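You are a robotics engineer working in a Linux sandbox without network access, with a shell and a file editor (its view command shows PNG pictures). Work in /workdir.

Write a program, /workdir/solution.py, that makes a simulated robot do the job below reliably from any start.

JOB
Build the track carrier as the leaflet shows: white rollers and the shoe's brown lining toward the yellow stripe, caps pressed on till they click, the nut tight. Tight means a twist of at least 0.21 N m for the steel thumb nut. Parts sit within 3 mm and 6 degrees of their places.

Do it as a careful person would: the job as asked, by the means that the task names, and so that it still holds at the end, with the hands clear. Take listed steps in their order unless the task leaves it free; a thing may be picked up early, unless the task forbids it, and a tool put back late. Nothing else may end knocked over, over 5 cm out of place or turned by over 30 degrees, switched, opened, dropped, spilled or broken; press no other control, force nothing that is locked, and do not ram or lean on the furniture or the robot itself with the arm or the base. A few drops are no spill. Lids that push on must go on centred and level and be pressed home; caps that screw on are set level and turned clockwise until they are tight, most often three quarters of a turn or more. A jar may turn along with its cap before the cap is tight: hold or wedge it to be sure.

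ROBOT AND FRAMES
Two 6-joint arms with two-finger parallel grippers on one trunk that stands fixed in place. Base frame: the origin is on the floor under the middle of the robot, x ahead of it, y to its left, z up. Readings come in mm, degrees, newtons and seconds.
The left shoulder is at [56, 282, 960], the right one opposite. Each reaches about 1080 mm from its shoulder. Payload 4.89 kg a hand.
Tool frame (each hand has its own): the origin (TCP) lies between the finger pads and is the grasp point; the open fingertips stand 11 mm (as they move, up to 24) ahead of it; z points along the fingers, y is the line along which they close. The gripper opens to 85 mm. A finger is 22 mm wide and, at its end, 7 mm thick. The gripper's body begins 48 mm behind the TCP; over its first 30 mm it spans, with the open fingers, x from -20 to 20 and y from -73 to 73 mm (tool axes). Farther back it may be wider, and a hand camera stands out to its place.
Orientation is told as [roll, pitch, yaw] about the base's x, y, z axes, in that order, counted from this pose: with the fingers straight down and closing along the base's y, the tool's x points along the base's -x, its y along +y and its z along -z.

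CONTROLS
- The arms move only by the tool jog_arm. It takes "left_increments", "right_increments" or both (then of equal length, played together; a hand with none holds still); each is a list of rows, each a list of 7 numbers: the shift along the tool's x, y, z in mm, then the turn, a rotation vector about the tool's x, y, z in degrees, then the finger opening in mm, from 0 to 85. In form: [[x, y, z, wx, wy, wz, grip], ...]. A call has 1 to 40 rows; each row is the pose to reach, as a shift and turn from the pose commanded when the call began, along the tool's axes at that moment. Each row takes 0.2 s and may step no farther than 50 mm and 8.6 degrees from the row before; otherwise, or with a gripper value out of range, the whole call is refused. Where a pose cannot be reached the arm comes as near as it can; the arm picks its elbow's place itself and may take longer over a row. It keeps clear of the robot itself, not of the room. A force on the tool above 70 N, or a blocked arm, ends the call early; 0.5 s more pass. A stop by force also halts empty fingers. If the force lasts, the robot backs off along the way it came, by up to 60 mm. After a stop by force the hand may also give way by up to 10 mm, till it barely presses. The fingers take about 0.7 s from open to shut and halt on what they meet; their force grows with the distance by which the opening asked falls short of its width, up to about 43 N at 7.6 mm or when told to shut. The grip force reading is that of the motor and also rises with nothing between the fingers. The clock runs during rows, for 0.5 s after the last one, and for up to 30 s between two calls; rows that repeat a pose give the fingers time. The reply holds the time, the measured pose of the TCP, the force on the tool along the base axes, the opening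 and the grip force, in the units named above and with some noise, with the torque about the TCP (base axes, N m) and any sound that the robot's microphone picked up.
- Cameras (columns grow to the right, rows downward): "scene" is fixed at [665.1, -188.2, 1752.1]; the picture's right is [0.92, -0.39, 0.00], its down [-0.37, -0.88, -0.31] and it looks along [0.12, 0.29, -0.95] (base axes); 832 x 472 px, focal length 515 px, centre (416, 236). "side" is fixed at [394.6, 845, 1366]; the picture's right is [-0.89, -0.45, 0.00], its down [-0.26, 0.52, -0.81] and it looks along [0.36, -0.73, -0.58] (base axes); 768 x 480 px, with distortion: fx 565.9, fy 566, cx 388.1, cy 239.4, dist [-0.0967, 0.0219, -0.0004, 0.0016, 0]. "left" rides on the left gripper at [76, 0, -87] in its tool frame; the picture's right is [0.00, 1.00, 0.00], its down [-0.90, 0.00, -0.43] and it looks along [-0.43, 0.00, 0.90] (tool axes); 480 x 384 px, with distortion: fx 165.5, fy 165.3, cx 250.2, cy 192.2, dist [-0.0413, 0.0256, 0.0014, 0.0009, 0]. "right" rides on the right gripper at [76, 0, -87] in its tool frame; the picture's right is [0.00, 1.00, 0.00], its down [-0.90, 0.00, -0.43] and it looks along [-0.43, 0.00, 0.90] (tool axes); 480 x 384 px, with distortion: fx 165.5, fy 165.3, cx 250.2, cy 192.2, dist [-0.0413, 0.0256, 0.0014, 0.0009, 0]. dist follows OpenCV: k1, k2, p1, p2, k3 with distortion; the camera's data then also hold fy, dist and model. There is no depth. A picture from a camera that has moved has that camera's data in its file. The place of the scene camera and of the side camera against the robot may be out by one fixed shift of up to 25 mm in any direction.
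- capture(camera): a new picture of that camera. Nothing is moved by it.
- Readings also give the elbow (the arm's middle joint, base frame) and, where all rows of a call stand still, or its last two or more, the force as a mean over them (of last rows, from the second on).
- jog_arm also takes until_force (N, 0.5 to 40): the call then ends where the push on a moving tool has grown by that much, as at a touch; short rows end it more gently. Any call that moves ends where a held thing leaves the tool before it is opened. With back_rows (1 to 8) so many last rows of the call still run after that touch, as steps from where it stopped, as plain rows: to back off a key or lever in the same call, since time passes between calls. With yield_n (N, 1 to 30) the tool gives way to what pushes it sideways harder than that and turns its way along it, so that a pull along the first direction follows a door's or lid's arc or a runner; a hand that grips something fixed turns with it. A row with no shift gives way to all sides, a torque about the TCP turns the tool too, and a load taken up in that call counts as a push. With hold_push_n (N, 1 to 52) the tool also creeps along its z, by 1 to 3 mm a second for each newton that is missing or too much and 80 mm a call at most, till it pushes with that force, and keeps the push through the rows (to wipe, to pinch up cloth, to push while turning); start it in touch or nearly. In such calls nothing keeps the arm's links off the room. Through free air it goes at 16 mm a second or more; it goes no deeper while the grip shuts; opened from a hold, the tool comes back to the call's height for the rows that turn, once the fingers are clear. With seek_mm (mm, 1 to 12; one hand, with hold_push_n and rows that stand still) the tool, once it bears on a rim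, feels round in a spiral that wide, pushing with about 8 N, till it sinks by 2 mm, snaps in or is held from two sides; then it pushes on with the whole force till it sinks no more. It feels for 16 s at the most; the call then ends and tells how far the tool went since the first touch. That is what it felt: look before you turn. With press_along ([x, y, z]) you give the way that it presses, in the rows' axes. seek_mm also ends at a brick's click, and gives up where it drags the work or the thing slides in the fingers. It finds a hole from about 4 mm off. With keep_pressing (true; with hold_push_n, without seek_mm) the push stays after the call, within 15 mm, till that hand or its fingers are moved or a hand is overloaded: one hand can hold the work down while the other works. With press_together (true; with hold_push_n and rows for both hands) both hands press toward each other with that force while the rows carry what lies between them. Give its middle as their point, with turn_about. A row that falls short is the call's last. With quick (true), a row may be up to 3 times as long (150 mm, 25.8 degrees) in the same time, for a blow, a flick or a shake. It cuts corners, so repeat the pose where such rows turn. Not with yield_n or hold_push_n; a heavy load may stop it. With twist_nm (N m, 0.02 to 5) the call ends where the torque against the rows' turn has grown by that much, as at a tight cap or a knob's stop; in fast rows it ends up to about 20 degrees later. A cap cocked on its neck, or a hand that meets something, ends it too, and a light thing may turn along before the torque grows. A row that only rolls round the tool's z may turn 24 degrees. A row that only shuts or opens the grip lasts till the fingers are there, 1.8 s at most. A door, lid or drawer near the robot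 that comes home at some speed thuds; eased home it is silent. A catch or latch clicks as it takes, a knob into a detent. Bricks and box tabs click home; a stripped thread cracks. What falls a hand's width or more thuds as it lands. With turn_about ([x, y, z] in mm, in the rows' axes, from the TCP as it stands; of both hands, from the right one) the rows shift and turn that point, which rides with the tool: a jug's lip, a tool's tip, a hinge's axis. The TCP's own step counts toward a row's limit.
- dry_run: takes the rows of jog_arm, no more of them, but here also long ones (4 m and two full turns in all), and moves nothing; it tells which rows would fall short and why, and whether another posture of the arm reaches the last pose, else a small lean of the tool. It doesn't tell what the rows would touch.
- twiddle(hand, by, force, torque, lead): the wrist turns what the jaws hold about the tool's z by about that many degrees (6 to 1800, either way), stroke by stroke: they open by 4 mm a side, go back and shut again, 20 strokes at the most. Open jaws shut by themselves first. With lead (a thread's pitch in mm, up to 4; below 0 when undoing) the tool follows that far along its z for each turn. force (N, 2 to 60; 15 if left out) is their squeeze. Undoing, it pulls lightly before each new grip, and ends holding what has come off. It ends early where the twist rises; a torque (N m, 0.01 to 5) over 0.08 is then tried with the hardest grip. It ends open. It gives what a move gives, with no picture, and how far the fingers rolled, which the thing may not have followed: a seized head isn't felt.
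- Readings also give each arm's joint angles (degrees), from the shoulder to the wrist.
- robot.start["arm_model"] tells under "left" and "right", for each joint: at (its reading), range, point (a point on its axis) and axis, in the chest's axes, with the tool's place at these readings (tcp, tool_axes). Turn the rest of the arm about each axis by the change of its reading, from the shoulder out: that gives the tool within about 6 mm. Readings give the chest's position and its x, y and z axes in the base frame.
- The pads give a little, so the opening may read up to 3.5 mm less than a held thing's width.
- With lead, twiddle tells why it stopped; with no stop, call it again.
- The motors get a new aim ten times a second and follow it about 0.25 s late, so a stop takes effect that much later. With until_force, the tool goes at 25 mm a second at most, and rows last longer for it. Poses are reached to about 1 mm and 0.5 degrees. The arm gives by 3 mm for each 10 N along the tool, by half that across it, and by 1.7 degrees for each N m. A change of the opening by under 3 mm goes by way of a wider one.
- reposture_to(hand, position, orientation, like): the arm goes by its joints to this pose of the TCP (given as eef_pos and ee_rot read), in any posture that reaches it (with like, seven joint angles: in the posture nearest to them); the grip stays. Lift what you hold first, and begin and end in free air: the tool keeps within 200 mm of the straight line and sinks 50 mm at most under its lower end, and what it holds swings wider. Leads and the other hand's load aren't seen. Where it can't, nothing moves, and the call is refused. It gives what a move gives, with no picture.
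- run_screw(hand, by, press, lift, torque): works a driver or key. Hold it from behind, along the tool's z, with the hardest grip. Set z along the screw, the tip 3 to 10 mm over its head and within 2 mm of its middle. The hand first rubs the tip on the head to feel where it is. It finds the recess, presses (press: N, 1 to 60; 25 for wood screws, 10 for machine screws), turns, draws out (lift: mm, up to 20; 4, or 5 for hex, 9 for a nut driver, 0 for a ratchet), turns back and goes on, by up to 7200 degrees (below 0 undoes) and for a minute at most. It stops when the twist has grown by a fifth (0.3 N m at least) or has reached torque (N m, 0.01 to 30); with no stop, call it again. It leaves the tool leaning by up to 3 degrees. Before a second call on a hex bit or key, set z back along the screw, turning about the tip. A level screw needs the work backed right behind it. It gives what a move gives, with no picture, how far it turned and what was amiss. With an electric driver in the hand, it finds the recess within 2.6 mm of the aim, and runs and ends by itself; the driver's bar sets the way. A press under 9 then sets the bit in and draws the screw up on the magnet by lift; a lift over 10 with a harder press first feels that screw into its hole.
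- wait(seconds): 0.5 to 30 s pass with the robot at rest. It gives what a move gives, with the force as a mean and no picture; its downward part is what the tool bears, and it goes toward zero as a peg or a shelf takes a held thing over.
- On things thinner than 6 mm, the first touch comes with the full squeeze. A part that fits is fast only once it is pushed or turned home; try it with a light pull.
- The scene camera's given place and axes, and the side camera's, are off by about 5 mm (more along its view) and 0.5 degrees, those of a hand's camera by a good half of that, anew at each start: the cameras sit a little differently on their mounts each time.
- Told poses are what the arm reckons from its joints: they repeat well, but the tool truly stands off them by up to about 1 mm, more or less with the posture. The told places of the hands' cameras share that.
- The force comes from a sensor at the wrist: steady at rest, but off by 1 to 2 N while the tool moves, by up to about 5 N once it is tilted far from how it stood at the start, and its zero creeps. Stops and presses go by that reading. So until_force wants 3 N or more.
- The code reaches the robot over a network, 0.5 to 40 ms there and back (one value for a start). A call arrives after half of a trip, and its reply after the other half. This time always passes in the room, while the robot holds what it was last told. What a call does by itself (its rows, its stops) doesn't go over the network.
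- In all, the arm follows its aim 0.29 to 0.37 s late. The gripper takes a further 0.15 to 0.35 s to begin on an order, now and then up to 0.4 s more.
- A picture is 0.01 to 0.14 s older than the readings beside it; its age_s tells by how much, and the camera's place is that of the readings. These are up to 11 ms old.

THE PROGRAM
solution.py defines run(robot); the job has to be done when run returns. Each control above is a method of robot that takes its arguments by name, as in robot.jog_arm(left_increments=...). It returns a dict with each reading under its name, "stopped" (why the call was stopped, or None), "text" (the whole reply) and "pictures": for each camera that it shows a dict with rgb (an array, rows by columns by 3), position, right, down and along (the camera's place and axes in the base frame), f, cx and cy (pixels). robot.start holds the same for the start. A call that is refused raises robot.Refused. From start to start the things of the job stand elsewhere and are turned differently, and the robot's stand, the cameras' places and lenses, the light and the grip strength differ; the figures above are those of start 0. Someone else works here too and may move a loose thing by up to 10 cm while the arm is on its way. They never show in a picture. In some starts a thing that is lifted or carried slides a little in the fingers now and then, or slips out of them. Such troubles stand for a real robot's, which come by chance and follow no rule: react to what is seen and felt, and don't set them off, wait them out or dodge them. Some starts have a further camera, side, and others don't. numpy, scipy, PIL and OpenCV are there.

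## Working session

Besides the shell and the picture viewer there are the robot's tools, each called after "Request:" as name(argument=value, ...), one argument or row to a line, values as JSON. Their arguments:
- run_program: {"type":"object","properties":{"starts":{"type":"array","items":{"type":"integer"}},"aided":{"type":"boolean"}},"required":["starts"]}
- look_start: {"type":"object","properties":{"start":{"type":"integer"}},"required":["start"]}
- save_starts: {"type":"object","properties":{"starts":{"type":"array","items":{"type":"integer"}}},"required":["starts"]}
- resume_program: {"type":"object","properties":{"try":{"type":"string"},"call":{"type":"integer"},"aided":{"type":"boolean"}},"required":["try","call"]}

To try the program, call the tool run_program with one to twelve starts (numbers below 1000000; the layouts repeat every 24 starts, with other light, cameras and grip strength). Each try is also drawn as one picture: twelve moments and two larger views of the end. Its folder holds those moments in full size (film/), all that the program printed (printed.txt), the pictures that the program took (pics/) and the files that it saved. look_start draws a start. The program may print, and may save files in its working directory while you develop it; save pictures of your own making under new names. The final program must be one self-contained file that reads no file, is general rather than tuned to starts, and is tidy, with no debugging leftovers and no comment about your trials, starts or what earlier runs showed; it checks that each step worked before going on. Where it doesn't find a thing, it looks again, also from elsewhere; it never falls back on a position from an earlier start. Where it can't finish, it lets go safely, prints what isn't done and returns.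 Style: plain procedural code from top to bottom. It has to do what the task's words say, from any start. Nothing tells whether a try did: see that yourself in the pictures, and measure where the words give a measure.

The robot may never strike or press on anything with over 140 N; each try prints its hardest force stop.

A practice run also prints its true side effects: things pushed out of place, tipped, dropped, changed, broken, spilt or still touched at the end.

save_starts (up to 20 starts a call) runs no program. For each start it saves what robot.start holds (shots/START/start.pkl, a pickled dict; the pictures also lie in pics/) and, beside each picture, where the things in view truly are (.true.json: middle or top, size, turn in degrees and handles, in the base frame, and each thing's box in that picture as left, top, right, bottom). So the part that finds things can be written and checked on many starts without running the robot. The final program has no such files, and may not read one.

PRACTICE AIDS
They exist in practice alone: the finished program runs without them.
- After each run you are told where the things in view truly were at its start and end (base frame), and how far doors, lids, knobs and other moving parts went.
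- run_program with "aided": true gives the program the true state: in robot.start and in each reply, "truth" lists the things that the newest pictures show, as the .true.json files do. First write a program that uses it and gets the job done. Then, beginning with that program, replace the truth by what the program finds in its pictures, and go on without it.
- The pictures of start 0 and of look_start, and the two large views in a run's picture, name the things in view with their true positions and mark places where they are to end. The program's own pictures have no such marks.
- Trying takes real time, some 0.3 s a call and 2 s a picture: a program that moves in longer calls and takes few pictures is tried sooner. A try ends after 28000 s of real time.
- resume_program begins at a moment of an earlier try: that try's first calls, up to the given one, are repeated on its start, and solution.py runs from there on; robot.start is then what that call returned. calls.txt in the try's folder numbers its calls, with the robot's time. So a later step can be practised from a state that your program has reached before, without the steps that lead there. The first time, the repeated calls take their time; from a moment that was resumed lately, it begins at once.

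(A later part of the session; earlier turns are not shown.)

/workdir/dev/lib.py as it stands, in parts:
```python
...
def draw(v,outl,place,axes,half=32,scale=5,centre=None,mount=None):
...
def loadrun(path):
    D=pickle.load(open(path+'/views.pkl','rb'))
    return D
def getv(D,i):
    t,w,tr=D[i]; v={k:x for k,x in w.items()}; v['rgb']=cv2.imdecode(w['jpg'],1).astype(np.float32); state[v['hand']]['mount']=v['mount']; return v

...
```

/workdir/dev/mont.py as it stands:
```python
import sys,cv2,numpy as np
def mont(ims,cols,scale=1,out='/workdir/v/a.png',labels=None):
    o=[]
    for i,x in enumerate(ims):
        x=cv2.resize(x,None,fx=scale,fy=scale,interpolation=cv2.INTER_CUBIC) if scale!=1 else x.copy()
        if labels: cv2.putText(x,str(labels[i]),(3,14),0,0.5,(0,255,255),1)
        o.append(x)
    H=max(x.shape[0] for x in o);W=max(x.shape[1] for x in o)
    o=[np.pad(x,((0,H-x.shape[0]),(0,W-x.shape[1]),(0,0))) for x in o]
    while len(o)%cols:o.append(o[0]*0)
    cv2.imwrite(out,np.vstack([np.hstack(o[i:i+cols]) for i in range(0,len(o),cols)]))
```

Request:
run_program(
  starts=[144,145,146,147,148,149,150,156,159,163,166,167],
  aided=true,
)

```text
start 144: the program ran to its end; ended at 924 s after 503 calls; force stops 0; side effects: none; picture: runs/021_start144/film.png
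truly, at the start (base frame, mm): carrier deck middle [920.0, 197.0, 773.0], turned -2.0 degrees; grooved steel roller middle [827.0, 336.0, 756.0], turned 136.0 degrees; grooved steel roller middle [849.0, 547.0, 748.0], turned 12.0 degrees; white roller middle [715.0, 222.0, 748.0], turned -30.0 degrees; white roller middle [1019.0, 304.0, 748.0], turned 96.0 degrees; green spring middle [834.0, 74.0, 752.0], turned 25.0 degrees; green spring middle [721.0, -132.0, 752.0], turned 70.0 degrees; belt shoe middle [954.0, 52.0, 747.0], turned 106.0 degrees; red axle cap middle [661.0, 15.0, 747.0], turned -152.0 degrees; red axle cap middle [681.0, -133.0, 747.0], turned 89.0 degrees; red axle cap middle [740.0, 149.0, 747.0], turned 9.0 degrees; red axle cap middle [783.0, -248.0, 747.0], turned 142.0 degrees; steel thumb nut middle [753.0, 42.0, 747.0], turned -35.0 degrees; kit board middle [825.0, -110.0, 744.0], turned -90.0 degrees; kit board middle [804.0, 402.0, 744.0], turned -89.0 degrees
truly, at the end (base frame, mm): carrier deck middle [921.0, 197.0, 773.0], turned -2.0 degrees; grooved steel roller middle [1002.0, 228.0, 765.0], turned -81.0 degrees; grooved steel roller middle [842.0, 234.0, 765.0], turned -10.0 degrees; white roller middle [840.0, 166.0, 765.0], turned -22.0 degrees; white roller middle [1000.0, 161.0, 765.0], turned 111.0 degrees; green spring middle [885.0, 198.0, 766.0], turned 33.0 degrees; green spring middle [956.0, 196.0, 766.0], turned 143.0 degrees; belt shoe middle [920.0, 196.0, 785.0], turned -2.0 degrees; red axle cap middle [999.0, 161.0, 781.0], turned -136.0 degrees; red axle cap middle [1002.0, 229.0, 781.0], turned 107.0 degrees; red axle cap middle [840.0, 166.0, 781.0], turned 0.0 degrees; red axle cap middle [842.0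, 234.0, 781.0], turned 172.0 degrees; steel thumb nut middle [921.0, 197.0, 799.0], turned -52.0 degrees; kit board middle [804.0, 401.0, 744.0], turned -89.0 degrees; blue sensor carton middle [745.0, -740.0, 749.0], turned -6.0 degrees; yellow bracket carton middle [850.0, -740.0, 749.0], turned 7.0 degrees
done 12

start 145: the program ran to its end; ended at 942 s after 557 calls; force stops 0; side effects: none; picture: runs/021_start145/film.png
truly, at the start (base frame, mm): carrier deck middle [885.0, 194.0, 773.0], turned -162.0 degrees; grooved steel roller middle [671.0, 245.0, 748.0], turned 53.0 degrees; grooved steel roller middle [896.0, 325.0, 748.0], turned 12.0 degrees; white roller middle [933.0, 524.0, 748.0], turned -32.0 degrees; white roller middle [616.0, 387.0, 748.0], turned -164.0 degrees; green spring middle [850.0, -58.0, 760.0], turned -49.0 degrees; green spring middle [739.0, 218.0, 752.0], turned -5.0 degrees; belt shoe middle [652.0, 65.0, 747.0], turned -41.0 degrees; red axle cap middle [852.0, -215.0, 747.0], turned -118.0 degrees; red axle cap middle [679.0, -28.0, 747.0], turned 108.0 degrees; red axle cap middle [907.0, -155.0, 747.0], turned 83.0 degrees; red axle cap middle [745.0, -195.0, 747.0], turned -160.0 degrees; steel thumb nut middle [945.0, 50.0, 752.0], turned -99.0 degrees; kit board middle [775.0, 390.0, 744.0], turned -90.0 degrees
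truly, at the end (base frame, mm): carrier deck middle [886.0, 194.0, 773.0], turned -162.0 degrees; grooved steel roller middle [973.0, 186.0, 765.0], turned 75.0 degrees; grooved steel roller middle [821.0, 136.0, 765.0], turned 22.0 degrees; white roller middle [951.0, 251.0, 765.0], turned -13.0 degrees; white roller middle [799.0, 201.0, 765.0], turned 179.0 degrees; green spring middle [852.0, 183.0, 766.0], turned -45.0 degrees; green spring middle [919.0, 205.0, 766.0], turned -4.0 degrees; belt shoe middle [886.0, 196.0, 785.0], turned -162.0 degrees; red axle cap middle [972.0, 187.0, 781.0], turned -79.0 degrees; red axle cap middle [799.0, 201.0, 781.0], turned 125.0 degrees; red axle cap middle [820.0, 136.0, 781.0], turned 105.0 degrees; red axle cap middle [951.0, 251.0, 781.0], turned -104.0 degrees; steel thumb nut middle [945.0, 50.0, 752.0], turned -99.0 degrees; kit board middle [775.0, 390.0, 744.0], turned -90.0 degrees; blue sensor carton middle [695.0, -740.0, 749.0], turned -6.0 degrees; yellow bracket carton middle [800.0, -740.0, 749.0], turned 7.0 degrees
Not done: nut at (0.0, 0.0)
done 11

start 146: the program ran to its end; ended at 666 s after 338 calls; force stops 0; side effects: none; picture: runs/021_start146/film.png
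truly, at the start (base frame, mm): carrier deck middle [860.0, 18.0, 773.0], turned 5.0 degrees; grooved steel roller middle [948.0, 188.0, 748.0], turned 101.0 degrees; grooved steel roller middle [941.0, 363.0, 748.0], turned 134.0 degrees; white roller middle [878.0, 501.0, 748.0], turned -50.0 degrees; white roller middle [886.0, 158.0, 748.0], turned -105.0 degrees; green spring middle [772.0, -157.0, 752.0], turned -29.0 degrees; green spring middle [823.0, -98.0, 752.0], turned 110.0 degrees; belt shoe middle [704.0, 94.0, 747.0], turned 96.0 degrees; red axle cap middle [798.0, 166.0, 747.0], turned 115.0 degrees; red axle cap middle [907.0, -123.0, 755.0], turned 10.0 degrees; red axle cap middle [839.0, 159.0, 747.0], turned 167.0 degrees; red axle cap middle [937.0, -217.0, 755.0], turned 170.0 degrees; steel thumb nut middle [656.0, 4.0, 747.0], turned -68.0 degrees
truly, at the end (base frame, mm): carrier deck middle [860.0, 18.0, 773.0], turned 5.0 degrees; grooved steel roller middle [937.0, 59.0, 765.0], turned 130.0 degrees; grooved steel roller middle [777.0, 44.0, 765.0], turned 110.0 degrees; white roller middle [783.0, -24.0, 765.0], turned -88.0 degrees; white roller middle [943.0, -9.0, 765.0], turned -91.0 degrees; green spring middle [896.0, 21.0, 766.0], turned -4.0 degrees; green spring middle [825.0, 14.0, 766.0], turned 128.0 degrees; belt shoe middle [861.0, 15.0, 785.0], turned 5.0 degrees; red axle cap middle [943.0, -9.0, 781.0], turned 106.0 degrees; red axle cap middle [936.0, 59.0, 781.0], turned 33.0 degrees; red axle cap middle [783.0, -24.0, 781.0], turned 154.0 degrees; red axle cap middle [777.0, 44.0, 781.0], turned -164.0 degrees; steel thumb nut middle [860.0, 18.0, 799.0], turned -97.0 degrees; kit board middle [825.0, 340.0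, 744.0], turned -90.0 degrees; blue sensor carton middle [745.0, -790.0, 749.0], turned -6.0 degrees; yellow bracket carton middle [850.0, -790.0, 749.0], turned 7.0 degrees
done 12

start 147: the program ran to its end; ended at 999 s after 588 calls; force stops 0; side effects: none; picture: runs/021_start147/film.png
truly, at the start (base frame, mm): carrier deck middle [902.0, 162.0, 773.0], turned -118.0 degrees; grooved steel roller middle [965.0, 346.0, 753.0], turned 154.0 degrees; grooved steel roller middle [694.0, 195.0, 748.0], turned 91.0 degrees; white roller middle [831.0, 504.0, 753.0], turned 155.0 degrees; white roller middle [735.0, 514.0, 748.0], turned 53.0 degrees; green spring middle [685.0, 80.0, 752.0], turned 63.0 degrees; green spring middle [759.0, 172.0, 752.0], turned 128.0 degrees; belt shoe middle [686.0, 354.0, 747.0], turned -136.0 degrees; red axle cap middle [772.0, -161.0, 755.0], turned -14.0 degrees; red axle cap middle [674.0, -13.0, 747.0], turned -179.0 degrees; red axle cap middle [932.0, -218.0, 747.0], turned 160.0 degrees; red axle cap middle [965.0, -30.0, 747.0], turned 173.0 degrees; steel thumb nut middle [652.0, -170.0, 747.0], turned 116.0 degrees; kit board middle [881.0, 406.0, 744.0], turned -97.0 degrees; kit board middle [825.0, -110.0, 744.0], turned -90.0 degrees
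truly, at the end (base frame, mm): carrier deck middle [883.0, 168.0, 773.0], turned -119.0 degrees; grooved steel roller middle [873.0, 82.0, 765.0], turned 149.0 degrees; grooved steel roller middle [952.0, 221.0, 765.0], turned 111.0 degrees; white roller middle [893.0, 254.0, 765.0], turned 108.0 degrees; white roller middle [814.0, 115.0, 765.0], turned 33.0 degrees; green spring middle [900.0, 199.0, 766.0], turned 123.0 degrees; green spring middle [865.0, 137.0, 766.0], turned 168.0 degrees; belt shoe middle [881.0, 169.0, 785.0], turned -120.0 degrees; red axle cap middle [952.0, 221.0, 781.0], turned 13.0 degrees; red axle cap middle [814.0, 115.0, 781.0], turned -167.0 degrees; red axle cap middle [893.0, 254.0, 781.0], turned 29.0 degrees; red axle cap middle [873.0, 82.0, 781.0], turned 179.0 degrees; steel thumb nut middle [883.0, 168.0, 799.0], turned 118.0 degrees; kit board middle [881.0, 406.0, 744.0], turned -97.0 degrees; blue sensor carton middle [745.0, -740.0, 749.0], turned -6.0 degrees; yellow bracket carton middle [850.0, -740.0, 749.0], turned 7.0 degrees
done 12

start 148: the program ran to its end; ended at 821 s after 431 calls; force stops 0; side effects: none; picture: runs/021_start148/film.png
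truly, at the start (base frame, mm): carrier deck middle [767.0, 99.0, 773.0], turned -83.0 degrees; grooved steel roller middle [652.0, 185.0, 748.0], turned -118.0 degrees; grooved steel roller middle [912.0, 191.0, 748.0], turned -29.0 degrees; white roller middle [732.0, 408.0, 756.0], turned -47.0 degrees; white roller middle [912.0, 463.0, 748.0], turned 23.0 degrees; green spring middle [665.0, -312.0, 752.0], turned 51.0 degrees; green spring middle [891.0, -37.0, 752.0], turned 89.0 degrees; belt shoe middle [625.0, 7.0, 747.0], turned 153.0 degrees; red axle cap middle [865.0, -131.0, 748.0], turned 90.0 degrees; red axle cap middle [666.0, -67.0, 747.0], turned 180.0 degrees; red axle cap middle [850.0, -77.0, 755.0], turned 51.0 degrees; red axle cap middle [907.0, -118.0, 747.0], turned 66.0 degrees; steel thumb nut middle [920.0, -207.0, 747.0], turned -67.0 degrees; kit board middle [748.0, 336.0, 744.0], turned -71.0 degrees; kit board middle [772.0, -154.0, 744.0], turned -89.0 degrees
truly, at the end (base frame, mm): carrier deck middle [767.0, 100.0, 773.0], turned -83.0 degrees; grooved steel roller middle [792.0, 183.0, 765.0], turned -93.0 degrees; grooved steel roller middle [810.0, 24.0, 765.0], turned -30.0 degrees; white roller middle [724.0, 175.0, 765.0], turned -67.0 degrees; white roller middle [743.0, 16.0, 765.0], turned 14.0 degrees; green spring middle [763.0, 135.0, 766.0], turned 20.0 degrees; green spring middle [772.0, 64.0, 766.0], turned 57.0 degrees; belt shoe middle [765.0, 99.0, 785.0], turned -83.0 degrees; red axle cap middle [810.0, 24.0, 781.0], turned 65.0 degrees; red axle cap middle [743.0, 16.0, 781.0], turned -172.0 degrees; red axle cap middle [792.0, 183.0, 781.0], turned 69.0 degrees; red axle cap middle [724.0,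 175.0, 781.0], turned 82.0 degrees; steel thumb nut middle [767.0, 100.0, 799.0], turned -47.0 degrees; kit board middle [748.0, 336.0, 744.0], turned -71.0 degrees; blue sensor carton middle [695.0, -790.0, 749.0], turned -6.0 degrees; yellow bracket carton middle [800.0, -790.0, 749.0], turned 7.0 degrees
done 12

start 149: the program ran to its end; ended at 768 s after 391 calls; force stops 0; side effects: none; picture: runs/021_start149/film.png
truly, at the start (base frame, mm): carrier deck middle [846.0, 109.0, 773.0], turned -94.0 degrees; grooved steel roller middle [739.0, 174.0, 748.0], turned -102.0 degrees; grooved steel roller middle [758.0, 276.0, 756.0], turned -41.0 degrees; white roller middle [718.0, 54.0, 748.0], turned 32.0 degrees; white roller middle [921.0, 468.0, 748.0], turned -44.0 degrees; green spring middle [801.0, -80.0, 760.0], turned -58.0 degrees; green spring middle [659.0, -143.0, 752.0], turned 103.0 degrees; belt shoe middle [663.0, -37.0, 747.0], turned -100.0 degrees; red axle cap middle [685.0, 134.0, 747.0], turned 15.0 degrees; red axle cap middle [1001.0, -225.0, 747.0], turned -79.0 degrees; red axle cap middle [954.0, -33.0, 747.0], turned -20.0 degrees; red axle cap middle [951.0, 166.0, 747.0], turned -16.0 degrees; steel thumb nut middle [874.0, -173.0, 755.0], turned -86.0 degrees; kit board middle [809.0, -111.0, 744.0], turned -92.0 degrees; kit board middle [816.0, 342.0, 744.0], turned -95.0 degrees
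truly, at the end (base frame, mm): carrier deck middle [846.0, 108.0, 773.0], turned -95.0 degrees; grooved steel roller middle [886.0, 186.0, 765.0], turned -88.0 degrees; grooved steel roller middle [874.0, 26.0, 765.0], turned -57.0 degrees; white roller middle [818.0, 191.0, 765.0], turned 67.0 degrees; white roller middle [806.0, 31.0, 765.0], turned -51.0 degrees; green spring middle [844.0, 72.0, 766.0], turned -83.0 degrees; green spring middle [849.0, 144.0, 766.0], turned 67.0 degrees; belt shoe middle [844.0, 108.0, 785.0], turned -95.0 degrees; red axle cap middle [806.0, 31.0, 781.0], turned -7.0 degrees; red axle cap middle [886.0, 185.0, 781.0], turned 121.0 degrees; red axle cap middle [874.0, 26.0, 781.0], turned -20.0 degrees; red axle cap middle [818.0, 191.0, 781.0], turned 19.0 degrees; steel thumb nut middle [846.0, 108.0, 799.0], turned -89.0 degrees; kit board middle [816.0, 342.0, 744.0], turned -95.0 degrees; blue sensor carton middle [745.0, -790.0, 749.0], turned -6.0 degrees; yellow bracket carton middle [850.0, -790.0, 749.0], turned 7.0 degrees
done 12

start 150: the program ran to its end; ended at 768 s after 400 calls; force stops 0; side effects: none; picture: runs/021_start150/film.png
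truly, at the start (base frame, mm): carrier deck middle [794.0, 109.0, 773.0], turned -90.0 degrees; grooved steel roller middle [662.0, 323.0, 748.0], turned -109.0 degrees; grooved steel roller middle [757.0, 257.0, 748.0], turned 110.0 degrees; white roller middle [816.0, 546.0, 748.0], turned 151.0 degrees; white roller middle [627.0, 212.0, 748.0], turned 34.0 degrees; green spring middle [661.0, -138.0, 752.0], turned 124.0 degrees; green spring middle [815.0, 267.0, 752.0], turned 100.0 degrees; belt shoe middle [898.0, 247.0, 747.0], turned -101.0 degrees; red axle cap middle [648.0, 142.0, 747.0], turned -129.0 degrees; red axle cap middle [911.0, 30.0, 747.0], turned 141.0 degrees; red axle cap middle [851.0, -239.0, 747.0], turned -117.0 degrees; red axle cap middle [801.0, -276.0, 747.0], turned 159.0 degrees; steel thumb nut middle [700.0, -259.0, 747.0], turned -175.0 degrees; kit board middle [801.0, -131.0, 744.0], turned -87.0 degrees; kit board middle [775.0, 390.0, 744.0], turned -90.0 degrees
truly, at the end (base frame, mm): carrier deck middle [794.0, 107.0, 773.0], turned -90.0 degrees; grooved steel roller middle [829.0, 28.0, 765.0], turned -94.0 degrees; grooved steel roller middle [828.0, 188.0, 765.0], turned 166.0 degrees; white roller middle [760.0, 187.0, 765.0], turned 136.0 degrees; white roller middle [761.0, 27.0, 765.0], turned 33.0 degrees; green spring middle [794.0, 143.0, 766.0], turned 99.0 degrees; green spring middle [794.0, 72.0, 766.0], turned 49.0 degrees; belt shoe middle [793.0, 107.0, 785.0], turned -90.0 degrees; red axle cap middle [760.0, 187.0, 781.0], turned -119.0 degrees; red axle cap middle [828.0, 188.0, 781.0], turned 174.0 degrees; red axle cap middle [829.0, 28.0, 781.0], turned 54.0 degrees; red axle cap middle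 [761.0, 27.0, 781.0], turned 152.0 degrees; steel thumb nut middle [794.0, 107.0, 799.0], turned -177.0 degrees; kit board middle [775.0, 390.0, 744.0], turned -90.0 degrees; blue sensor carton middle [695.0, -740.0, 749.0], turned -6.0 degrees; yellow bracket carton middle [800.0, -740.0, 749.0], turned 7.0 degrees
done 12

start 156: the program ran to its end; ended at 668 s after 331 calls; force stops 0; side effects: none; picture: runs/021_start156/film.png
truly, at the start (base frame, mm): carrier deck middle [832.0, 122.0, 773.0], turned 92.0 degrees; grooved steel roller middle [695.0, 135.0, 748.0], turned 75.0 degrees; grooved steel roller middle [913.0, 483.0, 748.0], turned -44.0 degrees; white roller middle [598.0, 129.0, 748.0], turned -17.0 degrees; white roller middle [690.0, 468.0, 748.0], turned 25.0 degrees; green spring middle [628.0, 207.0, 752.0], turned -123.0 degrees; green spring middle [816.0, -266.0, 760.0], turned 46.0 degrees; belt shoe middle [694.0, 40.0, 747.0], turned 97.0 degrees; red axle cap middle [623.0, -114.0, 747.0], turned 31.0 degrees; red axle cap middle [821.0, -45.0, 747.0], turned 176.0 degrees; red axle cap middle [871.0, -139.0, 747.0], turned -75.0 degrees; red axle cap middle [830.0, -116.0, 755.0], turned -1.0 degrees; steel thumb nut middle [689.0, -137.0, 755.0], turned -102.0 degrees; kit board middle [756.0, -178.0, 744.0], turned -97.0 degrees; kit board middle [775.0, 340.0, 744.0], turned -90.0 degrees
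truly, at the end (base frame, mm): carrier deck middle [794.0, 111.0, 773.0], turned 93.0 degrees; grooved steel roller middle [757.0, 190.0, 765.0], turned 104.0 degrees; grooved steel roller middle [765.0, 30.0, 765.0], turned -65.0 degrees; white roller middle [825.0, 193.0, 765.0], turned 3.0 degrees; white roller middle [832.0, 34.0, 765.0], turned 3.0 degrees; green spring middle [793.0, 147.0, 766.0], turned -161.0 degrees; green spring middle [796.0, 76.0, 766.0], turned 42.0 degrees; belt shoe middle [796.0, 112.0, 785.0], turned 92.0 degrees; red axle cap middle [832.0, 33.0, 781.0], turned 48.0 degrees; red axle cap middle [824.0, 193.0, 781.0], turned 166.0 degrees; red axle cap middle [756.0, 190.0, 781.0], turned -56.0 degrees; red axle cap middle [764.0, 30.0, 781.0], turned 4.0 degrees; steel thumb nut middle [794.0, 111.0, 799.0], turned -117.0 degrees; kit board middle [775.0, 340.0, 744.0], turned -90.0 degrees; blue sensor carton middle [695.0, -790.0, 749.0], turned -6.0 degrees; yellow bracket carton middle [800.0, -790.0, 749.0], turned 7.0 degrees
done 12

start 159: the program ran to its end; ended at 750 s after 376 calls; force stops 0; side effects: none; picture: runs/021_start159/film.png
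truly, at the start (base frame, mm): carrier deck middle [793.0, 134.0, 773.0], turned -90.0 degrees; grooved steel roller middle [704.0, 313.0, 754.0], turned -118.0 degrees; grooved steel roller middle [892.0, 173.0, 748.0], turned 170.0 degrees; white roller middle [633.0, 292.0, 748.0], turned -144.0 degrees; white roller middle [892.0, 249.0, 748.0], turned 50.0 degrees; green spring middle [684.0, 235.0, 752.0], turned -14.0 degrees; green spring middle [898.0, -157.0, 752.0], turned 143.0 degrees; belt shoe middle [689.0, 80.0, 747.0], turned -90.0 degrees; red axle cap middle [891.0, 63.0, 747.0], turned 19.0 degrees; red axle cap middle [851.0, -94.0, 755.0], turned -34.0 degrees; red axle cap middle [694.0, -253.0, 747.0], turned -175.0 degrees; red axle cap middle [667.0, -82.0, 747.0], turned -86.0 degrees; steel thumb nut middle [775.0, -30.0, 755.0], turned 135.0 degrees; kit board middle [786.0, 361.0, 744.0], turned -82.0 degrees; kit board middle [781.0, -94.0, 744.0], turned -100.0 degrees
truly, at the end (base frame, mm): carrier deck middle [793.0, 134.0, 773.0], turned -90.0 degrees; grooved steel roller middle [827.0, 54.0, 765.0], turned -126.0 degrees; grooved steel roller middle [827.0, 214.0, 765.0], turned -176.0 degrees; white roller middle [759.0, 213.0, 765.0], turned -136.0 degrees; white roller middle [759.0, 54.0, 765.0], turned 48.0 degrees; green spring middle [794.0, 98.0, 766.0], turned -59.0 degrees; green spring middle [793.0, 169.0, 766.0], turned 118.0 degrees; belt shoe middle [791.0, 134.0, 785.0], turned -90.0 degrees; red axle cap middle [759.0, 54.0, 781.0], turned 38.0 degrees; red axle cap middle [827.0, 214.0, 781.0], turned -14.0 degrees; red axle cap middle [827.0, 54.0, 781.0], turned -129.0 degrees; red axle cap middle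 [759.0, 214.0, 781.0], turned 134.0 degrees; steel thumb nut middle [793.0, 134.0, 799.0], turned 111.0 degrees; kit board middle [786.0, 361.0, 744.0], turned -82.0 degrees; blue sensor carton middle [695.0, -740.0, 749.0], turned -6.0 degrees; yellow bracket carton middle [800.0, -740.0, 749.0], turned 7.0 degrees
done 12

start 163: the program ran to its end; ended at 950 s after 501 calls; force stops 0; side effects: none; picture: runs/021_start163/film.png
truly, at the start (base frame, mm): carrier deck middle [888.0, 80.0, 773.0], turned 32.0 degrees; grooved steel roller middle [809.0, 338.0, 756.0], turned 180.0 degrees; grooved steel roller middle [939.0, 387.0, 748.0], turned -32.0 degrees; white roller middle [875.0, 433.0, 748.0], turned 173.0 degrees; white roller middle [910.0, 272.0, 748.0], turned -177.0 degrees; green spring middle [940.0, -215.0, 748.0], turned -92.0 degrees; green spring middle [887.0, -206.0, 760.0], turned 89.0 degrees; belt shoe middle [690.0, 170.0, 747.0], turned 27.0 degrees; red axle cap middle [996.0, -212.0, 747.0], turned 36.0 degrees; red axle cap middle [642.0, -88.0, 747.0], turned -1.0 degrees; red axle cap middle [724.0, -3.0, 747.0], turned -96.0 degrees; red axle cap middle [980.0, -80.0, 747.0], turned 148.0 degrees; steel thumb nut middle [792.0, -69.0, 755.0], turned -156.0 degrees; kit board middle [746.0, 324.0, 744.0], turned -91.0 degrees; kit board middle [835.0, -140.0, 744.0], turned -90.0 degrees
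truly, at the end (base frame, mm): carrier deck middle [890.0, 80.0, 773.0], turned 32.0 degrees; grooved steel roller middle [940.0, 151.0, 765.0], turned 178.0 degrees; grooved steel roller middle [804.0, 66.0, 765.0], turned -67.0 degrees; white roller middle [976.0, 93.0, 765.0], turned 174.0 degrees; white roller middle [840.0, 9.0, 765.0], turned -164.0 degrees; green spring middle [860.0, 61.0, 766.0], turned -12.0 degrees; green spring middle [920.0, 99.0, 766.0], turned 119.0 degrees; belt shoe middle [891.0, 78.0, 785.0], turned 31.0 degrees; red axle cap middle [940.0, 151.0, 781.0], turned 95.0 degrees; red axle cap middle [976.0, 93.0, 781.0], turned 20.0 degrees; red axle cap middle [840.0, 9.0, 781.0], turned -93.0 degrees; red axle cap middle [804.0, 66.0, 781.0], turned -179.0 degrees; steel thumb nut middle [890.0, 80.0, 799.0], turned 170.0 degrees; kit board middle [746.0, 324.0, 744.0], turned -91.0 degrees; blue sensor carton middle [745.0, -790.0, 749.0], turned -6.0 degrees; yellow bracket carton middle [850.0, -790.0, 749.0], turned 7.0 degrees
done 12

start 166: the program ran to its end; ended at 793 s after 408 calls; force stops 0; side effects: none; picture: runs/021_start166/film.png
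truly, at the start (base frame, mm): carrier deck middle [835.0, 156.0, 773.0], turned 91.0 degrees; grooved steel roller middle [611.0, 364.0, 756.0], turned 71.0 degrees; grooved steel roller middle [742.0, 570.0, 748.0], turned -180.0 degrees; white roller middle [873.0, 531.0, 748.0], turned -80.0 degrees; white roller middle [702.0, 236.0, 748.0], turned -52.0 degrees; green spring middle [662.0, -87.0, 752.0], turned 180.0 degrees; green spring middle [929.0, 43.0, 752.0], turned -143.0 degrees; belt shoe middle [672.0, 127.0, 747.0], turned -96.0 degrees; red axle cap middle [604.0, 16.0, 747.0], turned -38.0 degrees; red axle cap middle [838.0, -133.0, 755.0], turned -9.0 degrees; red axle cap middle [694.0, -187.0, 747.0], turned 170.0 degrees; red axle cap middle [889.0, -216.0, 747.0], turned -170.0 degrees; steel thumb nut middle [686.0, -15.0, 751.0], turned 99.0 degrees; kit board middle [688.0, 426.0, 744.0], turned -97.0 degrees; kit board middle [772.0, -71.0, 744.0], turned -91.0 degrees
truly, at the end (base frame, mm): carrier deck middle [815.0, 162.0, 773.0], turned 91.0 degrees; grooved steel roller middle [783.0, 81.0, 765.0], turned 60.0 degrees; grooved steel roller middle [779.0, 241.0, 765.0], turned 161.0 degrees; white roller middle [851.0, 83.0, 765.0], turned -99.0 degrees; white roller middle [847.0, 243.0, 765.0], turned -27.0 degrees; green spring middle [814.0, 198.0, 766.0], turned 160.0 degrees; green spring middle [816.0, 126.0, 766.0], turned 160.0 degrees; belt shoe middle [817.0, 161.0, 785.0], turned 91.0 degrees; red axle cap middle [847.0, 243.0, 781.0], turned -16.0 degrees; red axle cap middle [782.0, 81.0, 781.0], turned 4.0 degrees; red axle cap middle [850.0, 83.0, 781.0], turned -157.0 degrees; red axle cap middle [779.0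, 241.0, 781.0], turned -129.0 degrees; steel thumb nut middle [815.0, 162.0, 799.0], turned 55.0 degrees; kit board middle [688.0, 426.0, 744.0], turned -97.0 degrees; blue sensor carton middle [695.0, -690.0, 749.0], turned -6.0 degrees; yellow bracket carton middle [800.0, -690.0, 749.0], turned 7.0 degrees
truly, parts that move: brown mailer left inner wall turns from 90 (shut) to 0 (open) degrees: 0 at the start, 0 to 0 on the way, 0 at the end
done 12

start 167: the program ran to its end; ended at 854 s after 435 calls; force stops 0; side effects: none; picture: runs/021_start167/film.png
truly, at the start (base frame, mm): carrier deck middle [834.0, 49.0, 773.0], turned -29.0 degrees; grooved steel roller middle [747.0, 292.0, 756.0], turned 153.0 degrees; grooved steel roller middle [854.0, 227.0, 756.0], turned 42.0 degrees; white roller middle [647.0, 229.0, 748.0], turned -169.0 degrees; white roller middle [738.0, 427.0, 748.0], turned -106.0 degrees; green spring middle [601.0, 169.0, 752.0], turned -122.0 degrees; green spring middle [882.0, -227.0, 752.0], turned 114.0 degrees; belt shoe middle [666.0, 32.0, 747.0], turned -73.0 degrees; red axle cap middle [757.0, -219.0, 755.0], turned -53.0 degrees; red axle cap middle [627.0, -113.0, 747.0], turned 89.0 degrees; red axle cap middle [1006.0, -41.0, 747.0], turned -106.0 degrees; red axle cap middle [866.0, -106.0, 747.0], turned -166.0 degrees; steel thumb nut middle [599.0, 1.0, 747.0], turned 145.0 degrees; kit board middle [759.0, -154.0, 744.0], turned -91.0 degrees; kit board middle [805.0, 287.0, 744.0], turned -68.0 degrees
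truly, at the end (base frame, mm): carrier deck middle [835.0, 48.0, 773.0], turned -29.0 degrees; grooved steel roller middle [781.0, 116.0, 765.0], turned 152.0 degrees; grooved steel roller middle [921.0, 39.0, 765.0], turned 62.0 degrees; white roller middle [888.0, -20.0, 765.0], turned -160.0 degrees; white roller middle [749.0, 57.0, 765.0], turned -112.0 degrees; green spring middle [866.0, 30.0, 766.0], turned -128.0 degrees; green spring middle [804.0, 65.0, 766.0], turned 124.0 degrees; belt shoe middle [834.0, 46.0, 785.0], turned -29.0 degrees; red axle cap middle [921.0, 39.0, 781.0], turned -23.0 degrees; red axle cap middle [888.0, -21.0, 781.0], turned 102.0 degrees; red axle cap middle [781.0, 116.0, 781.0], turned -62.0 degrees; red axle cap middle [748.0, 57.0, 781.0], turned -36.0 degrees; steel thumb nut middle [835.0, 48.0, 799.0], turned 137.0 degrees; kit board middle [805.0, 287.0, 744.0], turned -68.0 degrees; blue sensor carton middle [695.0, -790.0, 749.0], turned -6.0 degrees; yellow bracket carton middle [800.0, -790.0, 749.0], turned 7.0 degrees
done 12
```

```bash
cd /workdir/dev; python sm.py 021 2>&1 | cut -c1-190; grep -n -A40 "STEP nut" ../runs/021_start145/log.txt | cut -c1-200 | head -70
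```

```text
== 021_start144 924 END done 12 pics 155 real 1065 cpu 51
   86 grooved(-80,34) PICK FAILED [(0.0, '', 0), (51.7, '', 0), (51.7, 0.3, 0)] [ 0.2 -0.1] 0.81 # 24
   135 grooved(80,34) ! ['move'] stopped in row 2 (left hand): the held thing left the tool; the commanded pose is now the measured one
   135 grooved(80,34) LINE UP FAILED 0.0
   138 grooved(80,34) LOST ON THE WAY
   171 grooved(80,34) SURVEY True 
   427 spring(-35,0) BEARS [-0.4 -0.2 32.6]
   457 spring(35,0) SLID 3.4 op 16.0 # 99 (array([-1.2, 0.1, 1.2]), 0)
   463 spring(35,0) slide False [-0.2 0.2 -2.9] F [-1.2 -1. 3.9] op 16.0
   466 spring(35,0) SLID 3.3 op 16.0 # 100 (array([-1.1, 0.6, 0.3]), 0)
   472 spring(35,0) slide False [-0.3 -0.4 -3. ] F [-0.1 -0.3 3.4] op 16.0
   516 spring(35,0) SURVEY True 
   536 spring(35,0) ! ['move'] stopped in row 9 (left hand): the held thing left the tool; the commanded pose is now the measured one
   536 spring(35,0) LINE UP FAILED 0.0
   539 spring(35,0) LOST ON THE WAY
   573 spring(35,0) SURVEY True 
   ...
== 021_start145 942 END done 11 pics 204 real 1094 cpu 163
   207 cap(-80,34) MOVE r [-1. 0.] -> 10 0 [ 625. -117.5 740. ] c 4
   275 cap(80,34) MOVE r [2.6 0. ] -> 27 0 [687.5 142.5 740. ] c 6
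   286 cap(80,34) PICK FAILED [(0.0, '', 0), (28.0, '', 0), (28.0, 0.2, 0)] [-0.4 0.3] 0.77 # 56
   293 cap(80,34) MOVE r [-7.1 8. ] -> 27 8 [687.5 142.5 740. ] c 7
   471 spring(35,0) BEARS [-0.4 -0.3 35.6]
   526 nut(0,0) REJECTED nut [980. 732.5 748. ] 0.42 # 96 | tilt 90 m 0.15 sup 2 # 96 l ('T', array([ 51.7, 695.4, 2. ])
   539 nut(0,0) SEARCHED None [([945.0, 50.0, 752.0], 45)] # 99
   598 nut(0,0) SURVEY True 
   607 nut(0,0) REJECTED nut [975. 222.5 748. ] 0.47 # 114 | tilt 90 m 0.17 sup 2 # 114 l ('T', array([ 19.7, 185.3, 2. ]
   614 nut(0,0) REJECTED nut [1072.5 600. 748. ] 0.88 # 117
   623 nut(0,0) REJECTED nut [947.5 167.5 748. ] 0.35 # 120
   631 nut(0,0) REJECTED nut [880. 145. 748.] 0.28 # 123
   638 nut(0,0) REJECTED nut [940. 67.5 748. ] 0.41 # 126 | tilt 90 m 0.27 sup 2 # 126 l ('T', array([-2.7, 8.3, 2. ]), 
   650 nut(0,0) SEARCHED None [([945.0, 50.0, 752.0], 45)] # 129
   710 nut(0,0) SURVEY True 
   ...
== 021_start146 666 END done 12 pics 97 real 847 cpu 35
   182 white(80,-34) BEARS [-0.4 0.5 15.8]
   203 cap(-80,34) MOVE r [-1.4 0. ] -> 13 0 [680. -67.5 740. ] c 5
   382 spring(-35,0) BEARS [ 0.3 0.2 36. ]
== 021_start147 999 END done 12 pics 187 real 1207 cpu 62
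   81 grooved(-80,34) LINE UP FAILED 0.0
   84 grooved(-80,34) LOST ON THE WAY
   116 grooved(-80,34) SURVEY True 
   153 grooved(80,34) MOVE l [-7.5 8. ] -> -9 23 [792.5 242.5 740. ] c 5
   186 grooved(80,34) PICK FAILED [(0.0, '', 0), (51.4, '', 0), (51.4, -0.4, 0)] [ 0.1 -0.5] 0.77 # 49
   194 grooved(80,34) REJECTED grooved roller [793. 243.1 748. ] 1.1 # 50
   224 grooved(80,34) SURVEY True 
   262 white(-80,-34) MOVE l [82.5 0. ] -> 16 17 [807.5 575. 740. ] c 4
   274 white(-80,-34) ! ['move'] stopped in row 12 (left hand): the held thing left the tool; the commanded pose is now the measured one
   277 white(-80,-34) LOST ON THE WAY
   309 white(-80,-34) SURVEY True 
   413 cap(80,34) MOVE r [-13.6 0. ] -> 18 0 [730. 30. 740.] c 5
   424 cap(80,34) LOST ON THE WAY
   453 cap(80,34) SURVEY True 
   465 cap(80,34) MOVE r [-25.6 0. ] -> 18 0 [732.5 27.5 740. ] c 6
   480 cap(80,34) LOST ON THE WAY
   ...
== 021_start148 821 END done 12 pics 125 real 930 cpu 44
   142 white(-80,-34) PICK FAILED [(0.0, '', 0), (43.7, '', 0), (43.7, -0.8, 0)] [0.2 0.1] 0.85 # 36
   148 white(-80,-34) REJECTED white roller [912.4 462.6 748. ] 1.1 # 37
   212 white(80,-34) SURVEY True 
   287 cap(80,34) MOVE r [ 1.7 32. ] -> 9 32 [ 627.5 -125. 740. ] c 88
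   316 cap(80,34) MOVE l [-148.4 32. ] -> 24 -56 [625. 92.5 740. ] c 35
   347 cap(80,34) MOVE l [-140.7 32. ] -> -66 -56 [625. 157.5 740. ] c 33
   590 nut(0,0) MOVE r [-0.9 0. ] -> 13 0 [630. -85. 740.] c 5
== 021_start149 768 END done 12 pics 115 real 889 cpu 41
   202 cap(-80,34) MOVE r [-14.3 16. ] -> 22 16 [697.5 67.5 740. ] c 9
   214 cap(-80,34) ! ['move'] stopped in row 10 (right hand): the held thing left the tool; the commanded pose is now the measured one
   217 cap(-80,34) LOST ON THE WAY
   247 cap(-80,34) SURVEY True 
   259 cap(-80,34) MOVE r [-20.1 8. ] -> 22 8 [700. 67.5 740. ] c 6
   355 cap(80,34) BEARS [-1.1 0.1 5.6]
   530 nut(0,0) MOVE r [1.8 0. ] -> 21 0 [677.5 42.5 740. ] c 5
== 021_start150 768 END done 12 pics 118 real 936 cpu 45
   226 cap(80,34) MOVE r [-5.3 0. ] -> 13 0 [627.5 -80. 740. ] c 4
   236 cap(80,34) PICK FAILED [(0.0, '', 0), (28.1, '', 0), (28.1, -0.3, 0)] [-0.3 0.2] 0.47 # 53
   243 cap(80,34) MOVE r [-74.6 -56. ] -> 13 32 [627.5 -80. 740. ] c 13
   280 cap(80,34) MOVE l [-167.6 32. ] -> 15 -56 [625. -17.5 740. ] c 14
   354 cap(-80,-34) SLID 6.3 op 16.3 # 70 (array([0.3, 0.2, 5.5]), 0)
   398 cap(80,-34) SURVEY True 
   544 nut(0,0) MOVE l [-56.4 8. ] -> -38 8 [ 635. -105. 740.] c 4
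== 021_start156 668 END done 12 pics 97 real 841 cpu 36
   65 None DECK MOVED 38.9 [795.1 112.9 754.2 92.8] # 20
   338 spring(-35,0) MOVE r [-4.5 0. ] -> 10 0 [ 622.5 -120. 740. ] c 4
== 021_start159 750 END done 12 pics 106 real 908 cpu 43
   103 grooved(80,34) MOVE l [8.8 0. ] -> 3 -18 [637.5 375. 740. ] c 3
   280 cap(-80,-34) MOVE r [-24. -56.] -> 17 32 [627.5 -32.5 740. ] c 8
   320 cap(-80,-34) MOVE l [-152.3 32. ] -> 33 -56 [ 627.5 -115. 740. ] c 27
   418 spring(-35,0) MOVE r [2.6 0. ] -> 14 0 [622.5 -67.5 740. ] c 5
== 021_start163 950 END done 12 pics 146 real 1111 cpu 53
   96 grooved(-80,34) BEARS [-0. 0.3 16.5]
   122 grooved(80,34) LINE UP FAILED 34.7
   126 grooved(80,34) LOST ON THE WAY
   160 grooved(80,34) SURVEY True 
   212 white(-80,-34) ! ['move'] stopped in row 8 (left hand): the held thing left the tool; the commanded pose is now the measured one heard: thud
   212 white(-80,-34) LINE UP FAILED 0.0
   215 white(-80,-34) LOST ON THE WAY
   249 white(-80,-34) SURVEY True 
   326 cap(-80,34) MOVE r [-17.5 24. ] -> 25 24 [802.5 182.5 740. ] c 8
   396 cap(80,34) MOVE r [-25.5 16. ] -> 21 16 [677.5 47.5 740. ] c 9
   502 cap(80,-34) PICK FAILED [(0.0, '', 0), (28.0, '', 0), (28.0, -0.2, 0)] [-0.4 0.5] 0.85 # 105
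   546 spring(-35,0) MOVE r [ 2.3 32. ] -> 13 32 [670. -65. 740.] c 78
   577 spring(-35,0) MOVE l [ 35.1 -56. ] -> -30 32 [670. -2.5 740. ] c 25
   623 spring(-35,0) BEARS [ 0. -0. 34.3]
   646 spring(35,0) MOVE r [-0.4 0. ] -> 13 0 [672.5 -65. 740. ] c 4
== 021_start166 793 END done 12 pics 123 real 958 cpu 43
   87 grooved(-80,34) PICK FAILED [(0.0, '', 0), (50.8, '', 0), (50.8, -0.1, 0)] [-0. -0.2] 0.79 # 24
   94 grooved(-80,34) REJECTED grooved roller [741.7 570.1 748. ] 1.1 # 25
   161 grooved(80,34) SURVEY True 
   313 cap(80,34) MOVE r [-1.3 0. ] -> 8 0 [ 627.5 -145. 740. ] c 6
   438 spring(-35,0) NO ROOM
   452 spring(-35,0) DECK MOVED 21.2 [814.6 161.6 754.2 91.2] # 94
   452 spring(-35,0) PULLED True [814.6 161.6 754.2 91.2]
   562 nut(0,0) MOVE l [-0.4 0. ] -> -30 -41 [632.5 20. 740. ] c 3
== 021_start167 854 END done 12 pics 127 real 993 cpu 48
   121 grooved(80,34) ! ['move'] stopped in row 4 (left hand): the held thing left the tool; the commanded pose is now the measured one
   121 grooved(80,34) slide False [ 0.1 -0. 32. ] F [ 0.5 -0.3 0.2] op 0.0
   126 grooved(80,34) NOT ON PIN inf 0.07 # 32 (740.0, 0)
   128 grooved(80,34) NOT ON PIN inf 0.07 # 33 (740.0, 0)
   132 grooved(80,34) NOT ON PIN inf 0.07 # 34 (740.0, 0)
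   134 grooved(80,34) NOT ON PIN inf 0.07 # 35 (740.0, 0)
   169 grooved(80,34) SURVEY True 
   278 cap(-80,34) MOVE r [ 8.2 32. ] -> 28 32 [665. 142.5 740. ] c 10
   378 cap(-80,-34) MOVE l [-7.2 32. ] -> -14 -56 [655. 205. 740.] c 25
   412 cap(-80,-34) MOVE l [-12.6 32. ] -> -7 -56 [622.5 272.5 740. ] c 7
   510 spring(-35,0) MOVE r [-2. 0.] -> 28 0 [662.5 140. 740. ] c 7
   560 spring(-35,0) BEARS [-0.4 0.2 34.3]
91:  514 STEP nut (0.0, 0.0)
92-  526   seen nut [996.7 745.4 754. ] tilt 90 m 0.15 sup 2 # 96 l ('T', array([ 51.7, 695.4,   2. ]), 45) 
93-  526   REJECTED nut [980.  732.5 748. ] 0.42 # 96
94-  539   SEARCHED None [([945.0, 50.0, 752.0], 45)] # 99
95-  598 SURVEY True [ 886.   194.7  754.2 -161.8] ca0.31 nu0.88 sp0.76 nu0.47 nu0.41 nu0.35 wh0.34 wh0.32
96-  607   seen nut [964.7 235.3 754. ] tilt 90 m 0.17 sup 2 # 114 l ('T', array([ 19.7, 185.3,   2. ]), 45) 
97-  607   REJECTED nut [975.  222.5 748. ] 0.47 # 114
98-  614   REJECTED nut [1072.5  600.   748. ] 0.88 # 117
99-  623   REJECTED nut [947.5 167.5 748. ] 0.35 # 120
100-  631   REJECTED nut [880. 145. 748.] 0.28 # 123
101-  638   seen nut [942.3  58.3 754. ] tilt 90 m 0.27 sup 2 # 126 l ('T', array([-2.7,  8.3,  2. ]), 45) 
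102-  638   REJECTED nut [940.   67.5 748. ] 0.41 # 126
103-  650   SEARCHED None [([945.0, 50.0, 752.0], 45)] # 129
104-  710 SURVEY True [ 886.1  194.   754.2 -161.6] ca0.33 sp0.74 nu0.37 nu0.37 wh0.35 nu0.33
105-  719   seen nut [876.8 207.2 806.2] tilt 90 m 0.28 sup 2 # 144 l ('T', array([-68.2, 157.2,  54.2]), 45) 
106-  719   REJECTED nut [860. 215. 748.] 0.33 # 144
107-  727   REJECTED nut [837.5 247.5 748. ] 0.25 # 147
108-  734   seen nut [990.2 738.6 754. ] tilt 90 m 0.12 sup 2 # 150 l ('T', array([ 45.2, 688.6,   2. ]), 45) 
109-  734   REJECTED nut [957.5 730.  748. ] 0.37 # 150
110-  745   seen nut [942.   59.2 754. ] tilt 90 m 0.26 sup 2 # 153 l ('T', array([-3. ,  9.2,  2. ]), 45) 
111-  745   REJECTED nut [940.  65. 748.] 0.37 # 153
112-  753   seen nut [698.7 382.2 762. ] tilt 90 m 0.32 sup 2 # 156 l ('T', array([-246.3,  332.2,   10. ]), 45) 
113-  753   REJECTED nut [687.5 372.5 748. ] 0.25 # 156
114-  764   SEARCHED None [([945.0, 50.0, 752.0], 45)] # 159
115-  823 SURVEY True [ 886.1  194.2  754.2 -161.7] nu0.45 nu0.39 sh0.31 nu0.31 sh0.30
116-  832   seen nut [962.7 215.4 768.2] tilt 90 m 0.17 sup 2 # 174 l ('T', array([ 17.7, 165.4,  16.2]), 45) 
117-  832   REJECTED nut [975. 230. 748.] 0.39 # 174
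118-  840   seen nut [892.4 251.4 754. ] tilt 90 m 0.14 sup 2 # 177 l ('T', array([-52.6, 201.4,   2. ]), 45) 
119-  840   REJECTED nut [887.5 262.5 748. ] 0.24 # 177
120-  847   seen nut [1001.4  734.7  754. ] tilt 90 m 0.1 sup 2 # 180 l ('T', array([ 56.4, 684.7,   2. ]), 45) 
121-  847   REJECTED nut [982.5 730.  748. ] 0.45 # 180
122-  858   seen nut [944.2  52.7 752.2] tilt 46 m 0.36 sup 2 # 183 l ('T', array([-0.8,  2.7,  0.2]), 45) 
123-  858   REJECTED nut [940.  50. 748.] 0.31 # 183
124-  866   seen nut [847.7 459.3 754. ] tilt 90 m 0.15 sup 2 # 186 l ('T', array([-97.3, 409.3,   2. ]), 45) 
125-  866   REJECTED nut [842.5 462.5 748. ] 0.28 # 186
126-  878   SEARCHED None [([945.0, 50.0, 752.0], 45)] # 189
127-  938 SURVEY True [ 886.1  194.7  754.2 -161.8] ca0.31 nu0.88 sp0.76 nu0.47 nu0.43 nu0.43 nu0.34 wh0.33 wh0.32
128-  938 STEP FAILED
129-  942 END done 11 pics 204 real 1094 cpu 163
```

```bash
cd /workdir/dev; cat > q.py <<'E'
from lib import *
D=loadrun('/workdir/runs/021_start145')
ims=[]
for i in (126,127,128,153,154,155,183,184,185):
    v=getv(D,i); t=[t for t in D[i][2] if 'nut' in t['name']]
    if i==126: print(t)
    ims.append(draw(v,lambda e:[],np.array([945,50,752.]),np.eye(3),half=36,scale=4))
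mont(ims,3)
E
python q.py; sed -n 30,50p p4_finding.py
```

```text
[{'name': 'steel thumb nut', 'centre': [945.0, 50.0, 752.0], 'size': [28.0, 28.0, 14.0], 'yaw': -99.0, 'tilt': 45, 'foot_top_z': [735.0, 769.0]}]
    return {"bench": (np.abs(warmth + 0.12) < 0.06) & (np.abs(green - 0.33) < 0.025) & (light > 55) & (light < 215),
            "orange": (warmth > 0.1) & (hue > 0.0) & (hue < 0.36), "crimson": (warmth > 0.16) & (hue < 0.0),
            "green": (green > 0.38) & (red < 0.31), "plain": (red < 0.44) & (green < 0.39), "black": light < 58,
            "white": neutral & (light > 150), "grey": neutral & (light > 50) & (light < 145)}


def from_above(view, z):
    """The cells of the map that the picture shows well, and their colours if it is laid onto the map at this height."""
    eye = camera(view)[0]
    seen = np.linalg.norm(MAP - eye[:2], axis=-1) < 1.35 * (eye[2] - z)
    points = np.column_stack([MAP[seen], np.full(seen.sum(), z)])
    pixels = np.zeros(MAP.shape)
    pixels[seen] = project(view, points)
    seen[seen] = in_sight(view, points)
    return seen, named_colours(sample(cv2.GaussianBlur(view["rgb"], (0, 0), 0.7), pixels))


def colour_share(part, view):
    """For a cap or a spring: how much of it shows its colour in this view."""
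    body = np.vstack([circle(None, 3.0, -share * PARTS[part["kind"]]["height"], 8)[1] for share in (0.15, 0.3)])
    colours = named_colours(sample(view["rgb"], project(view, part["place"] + body @ part["axes"].T)))
```

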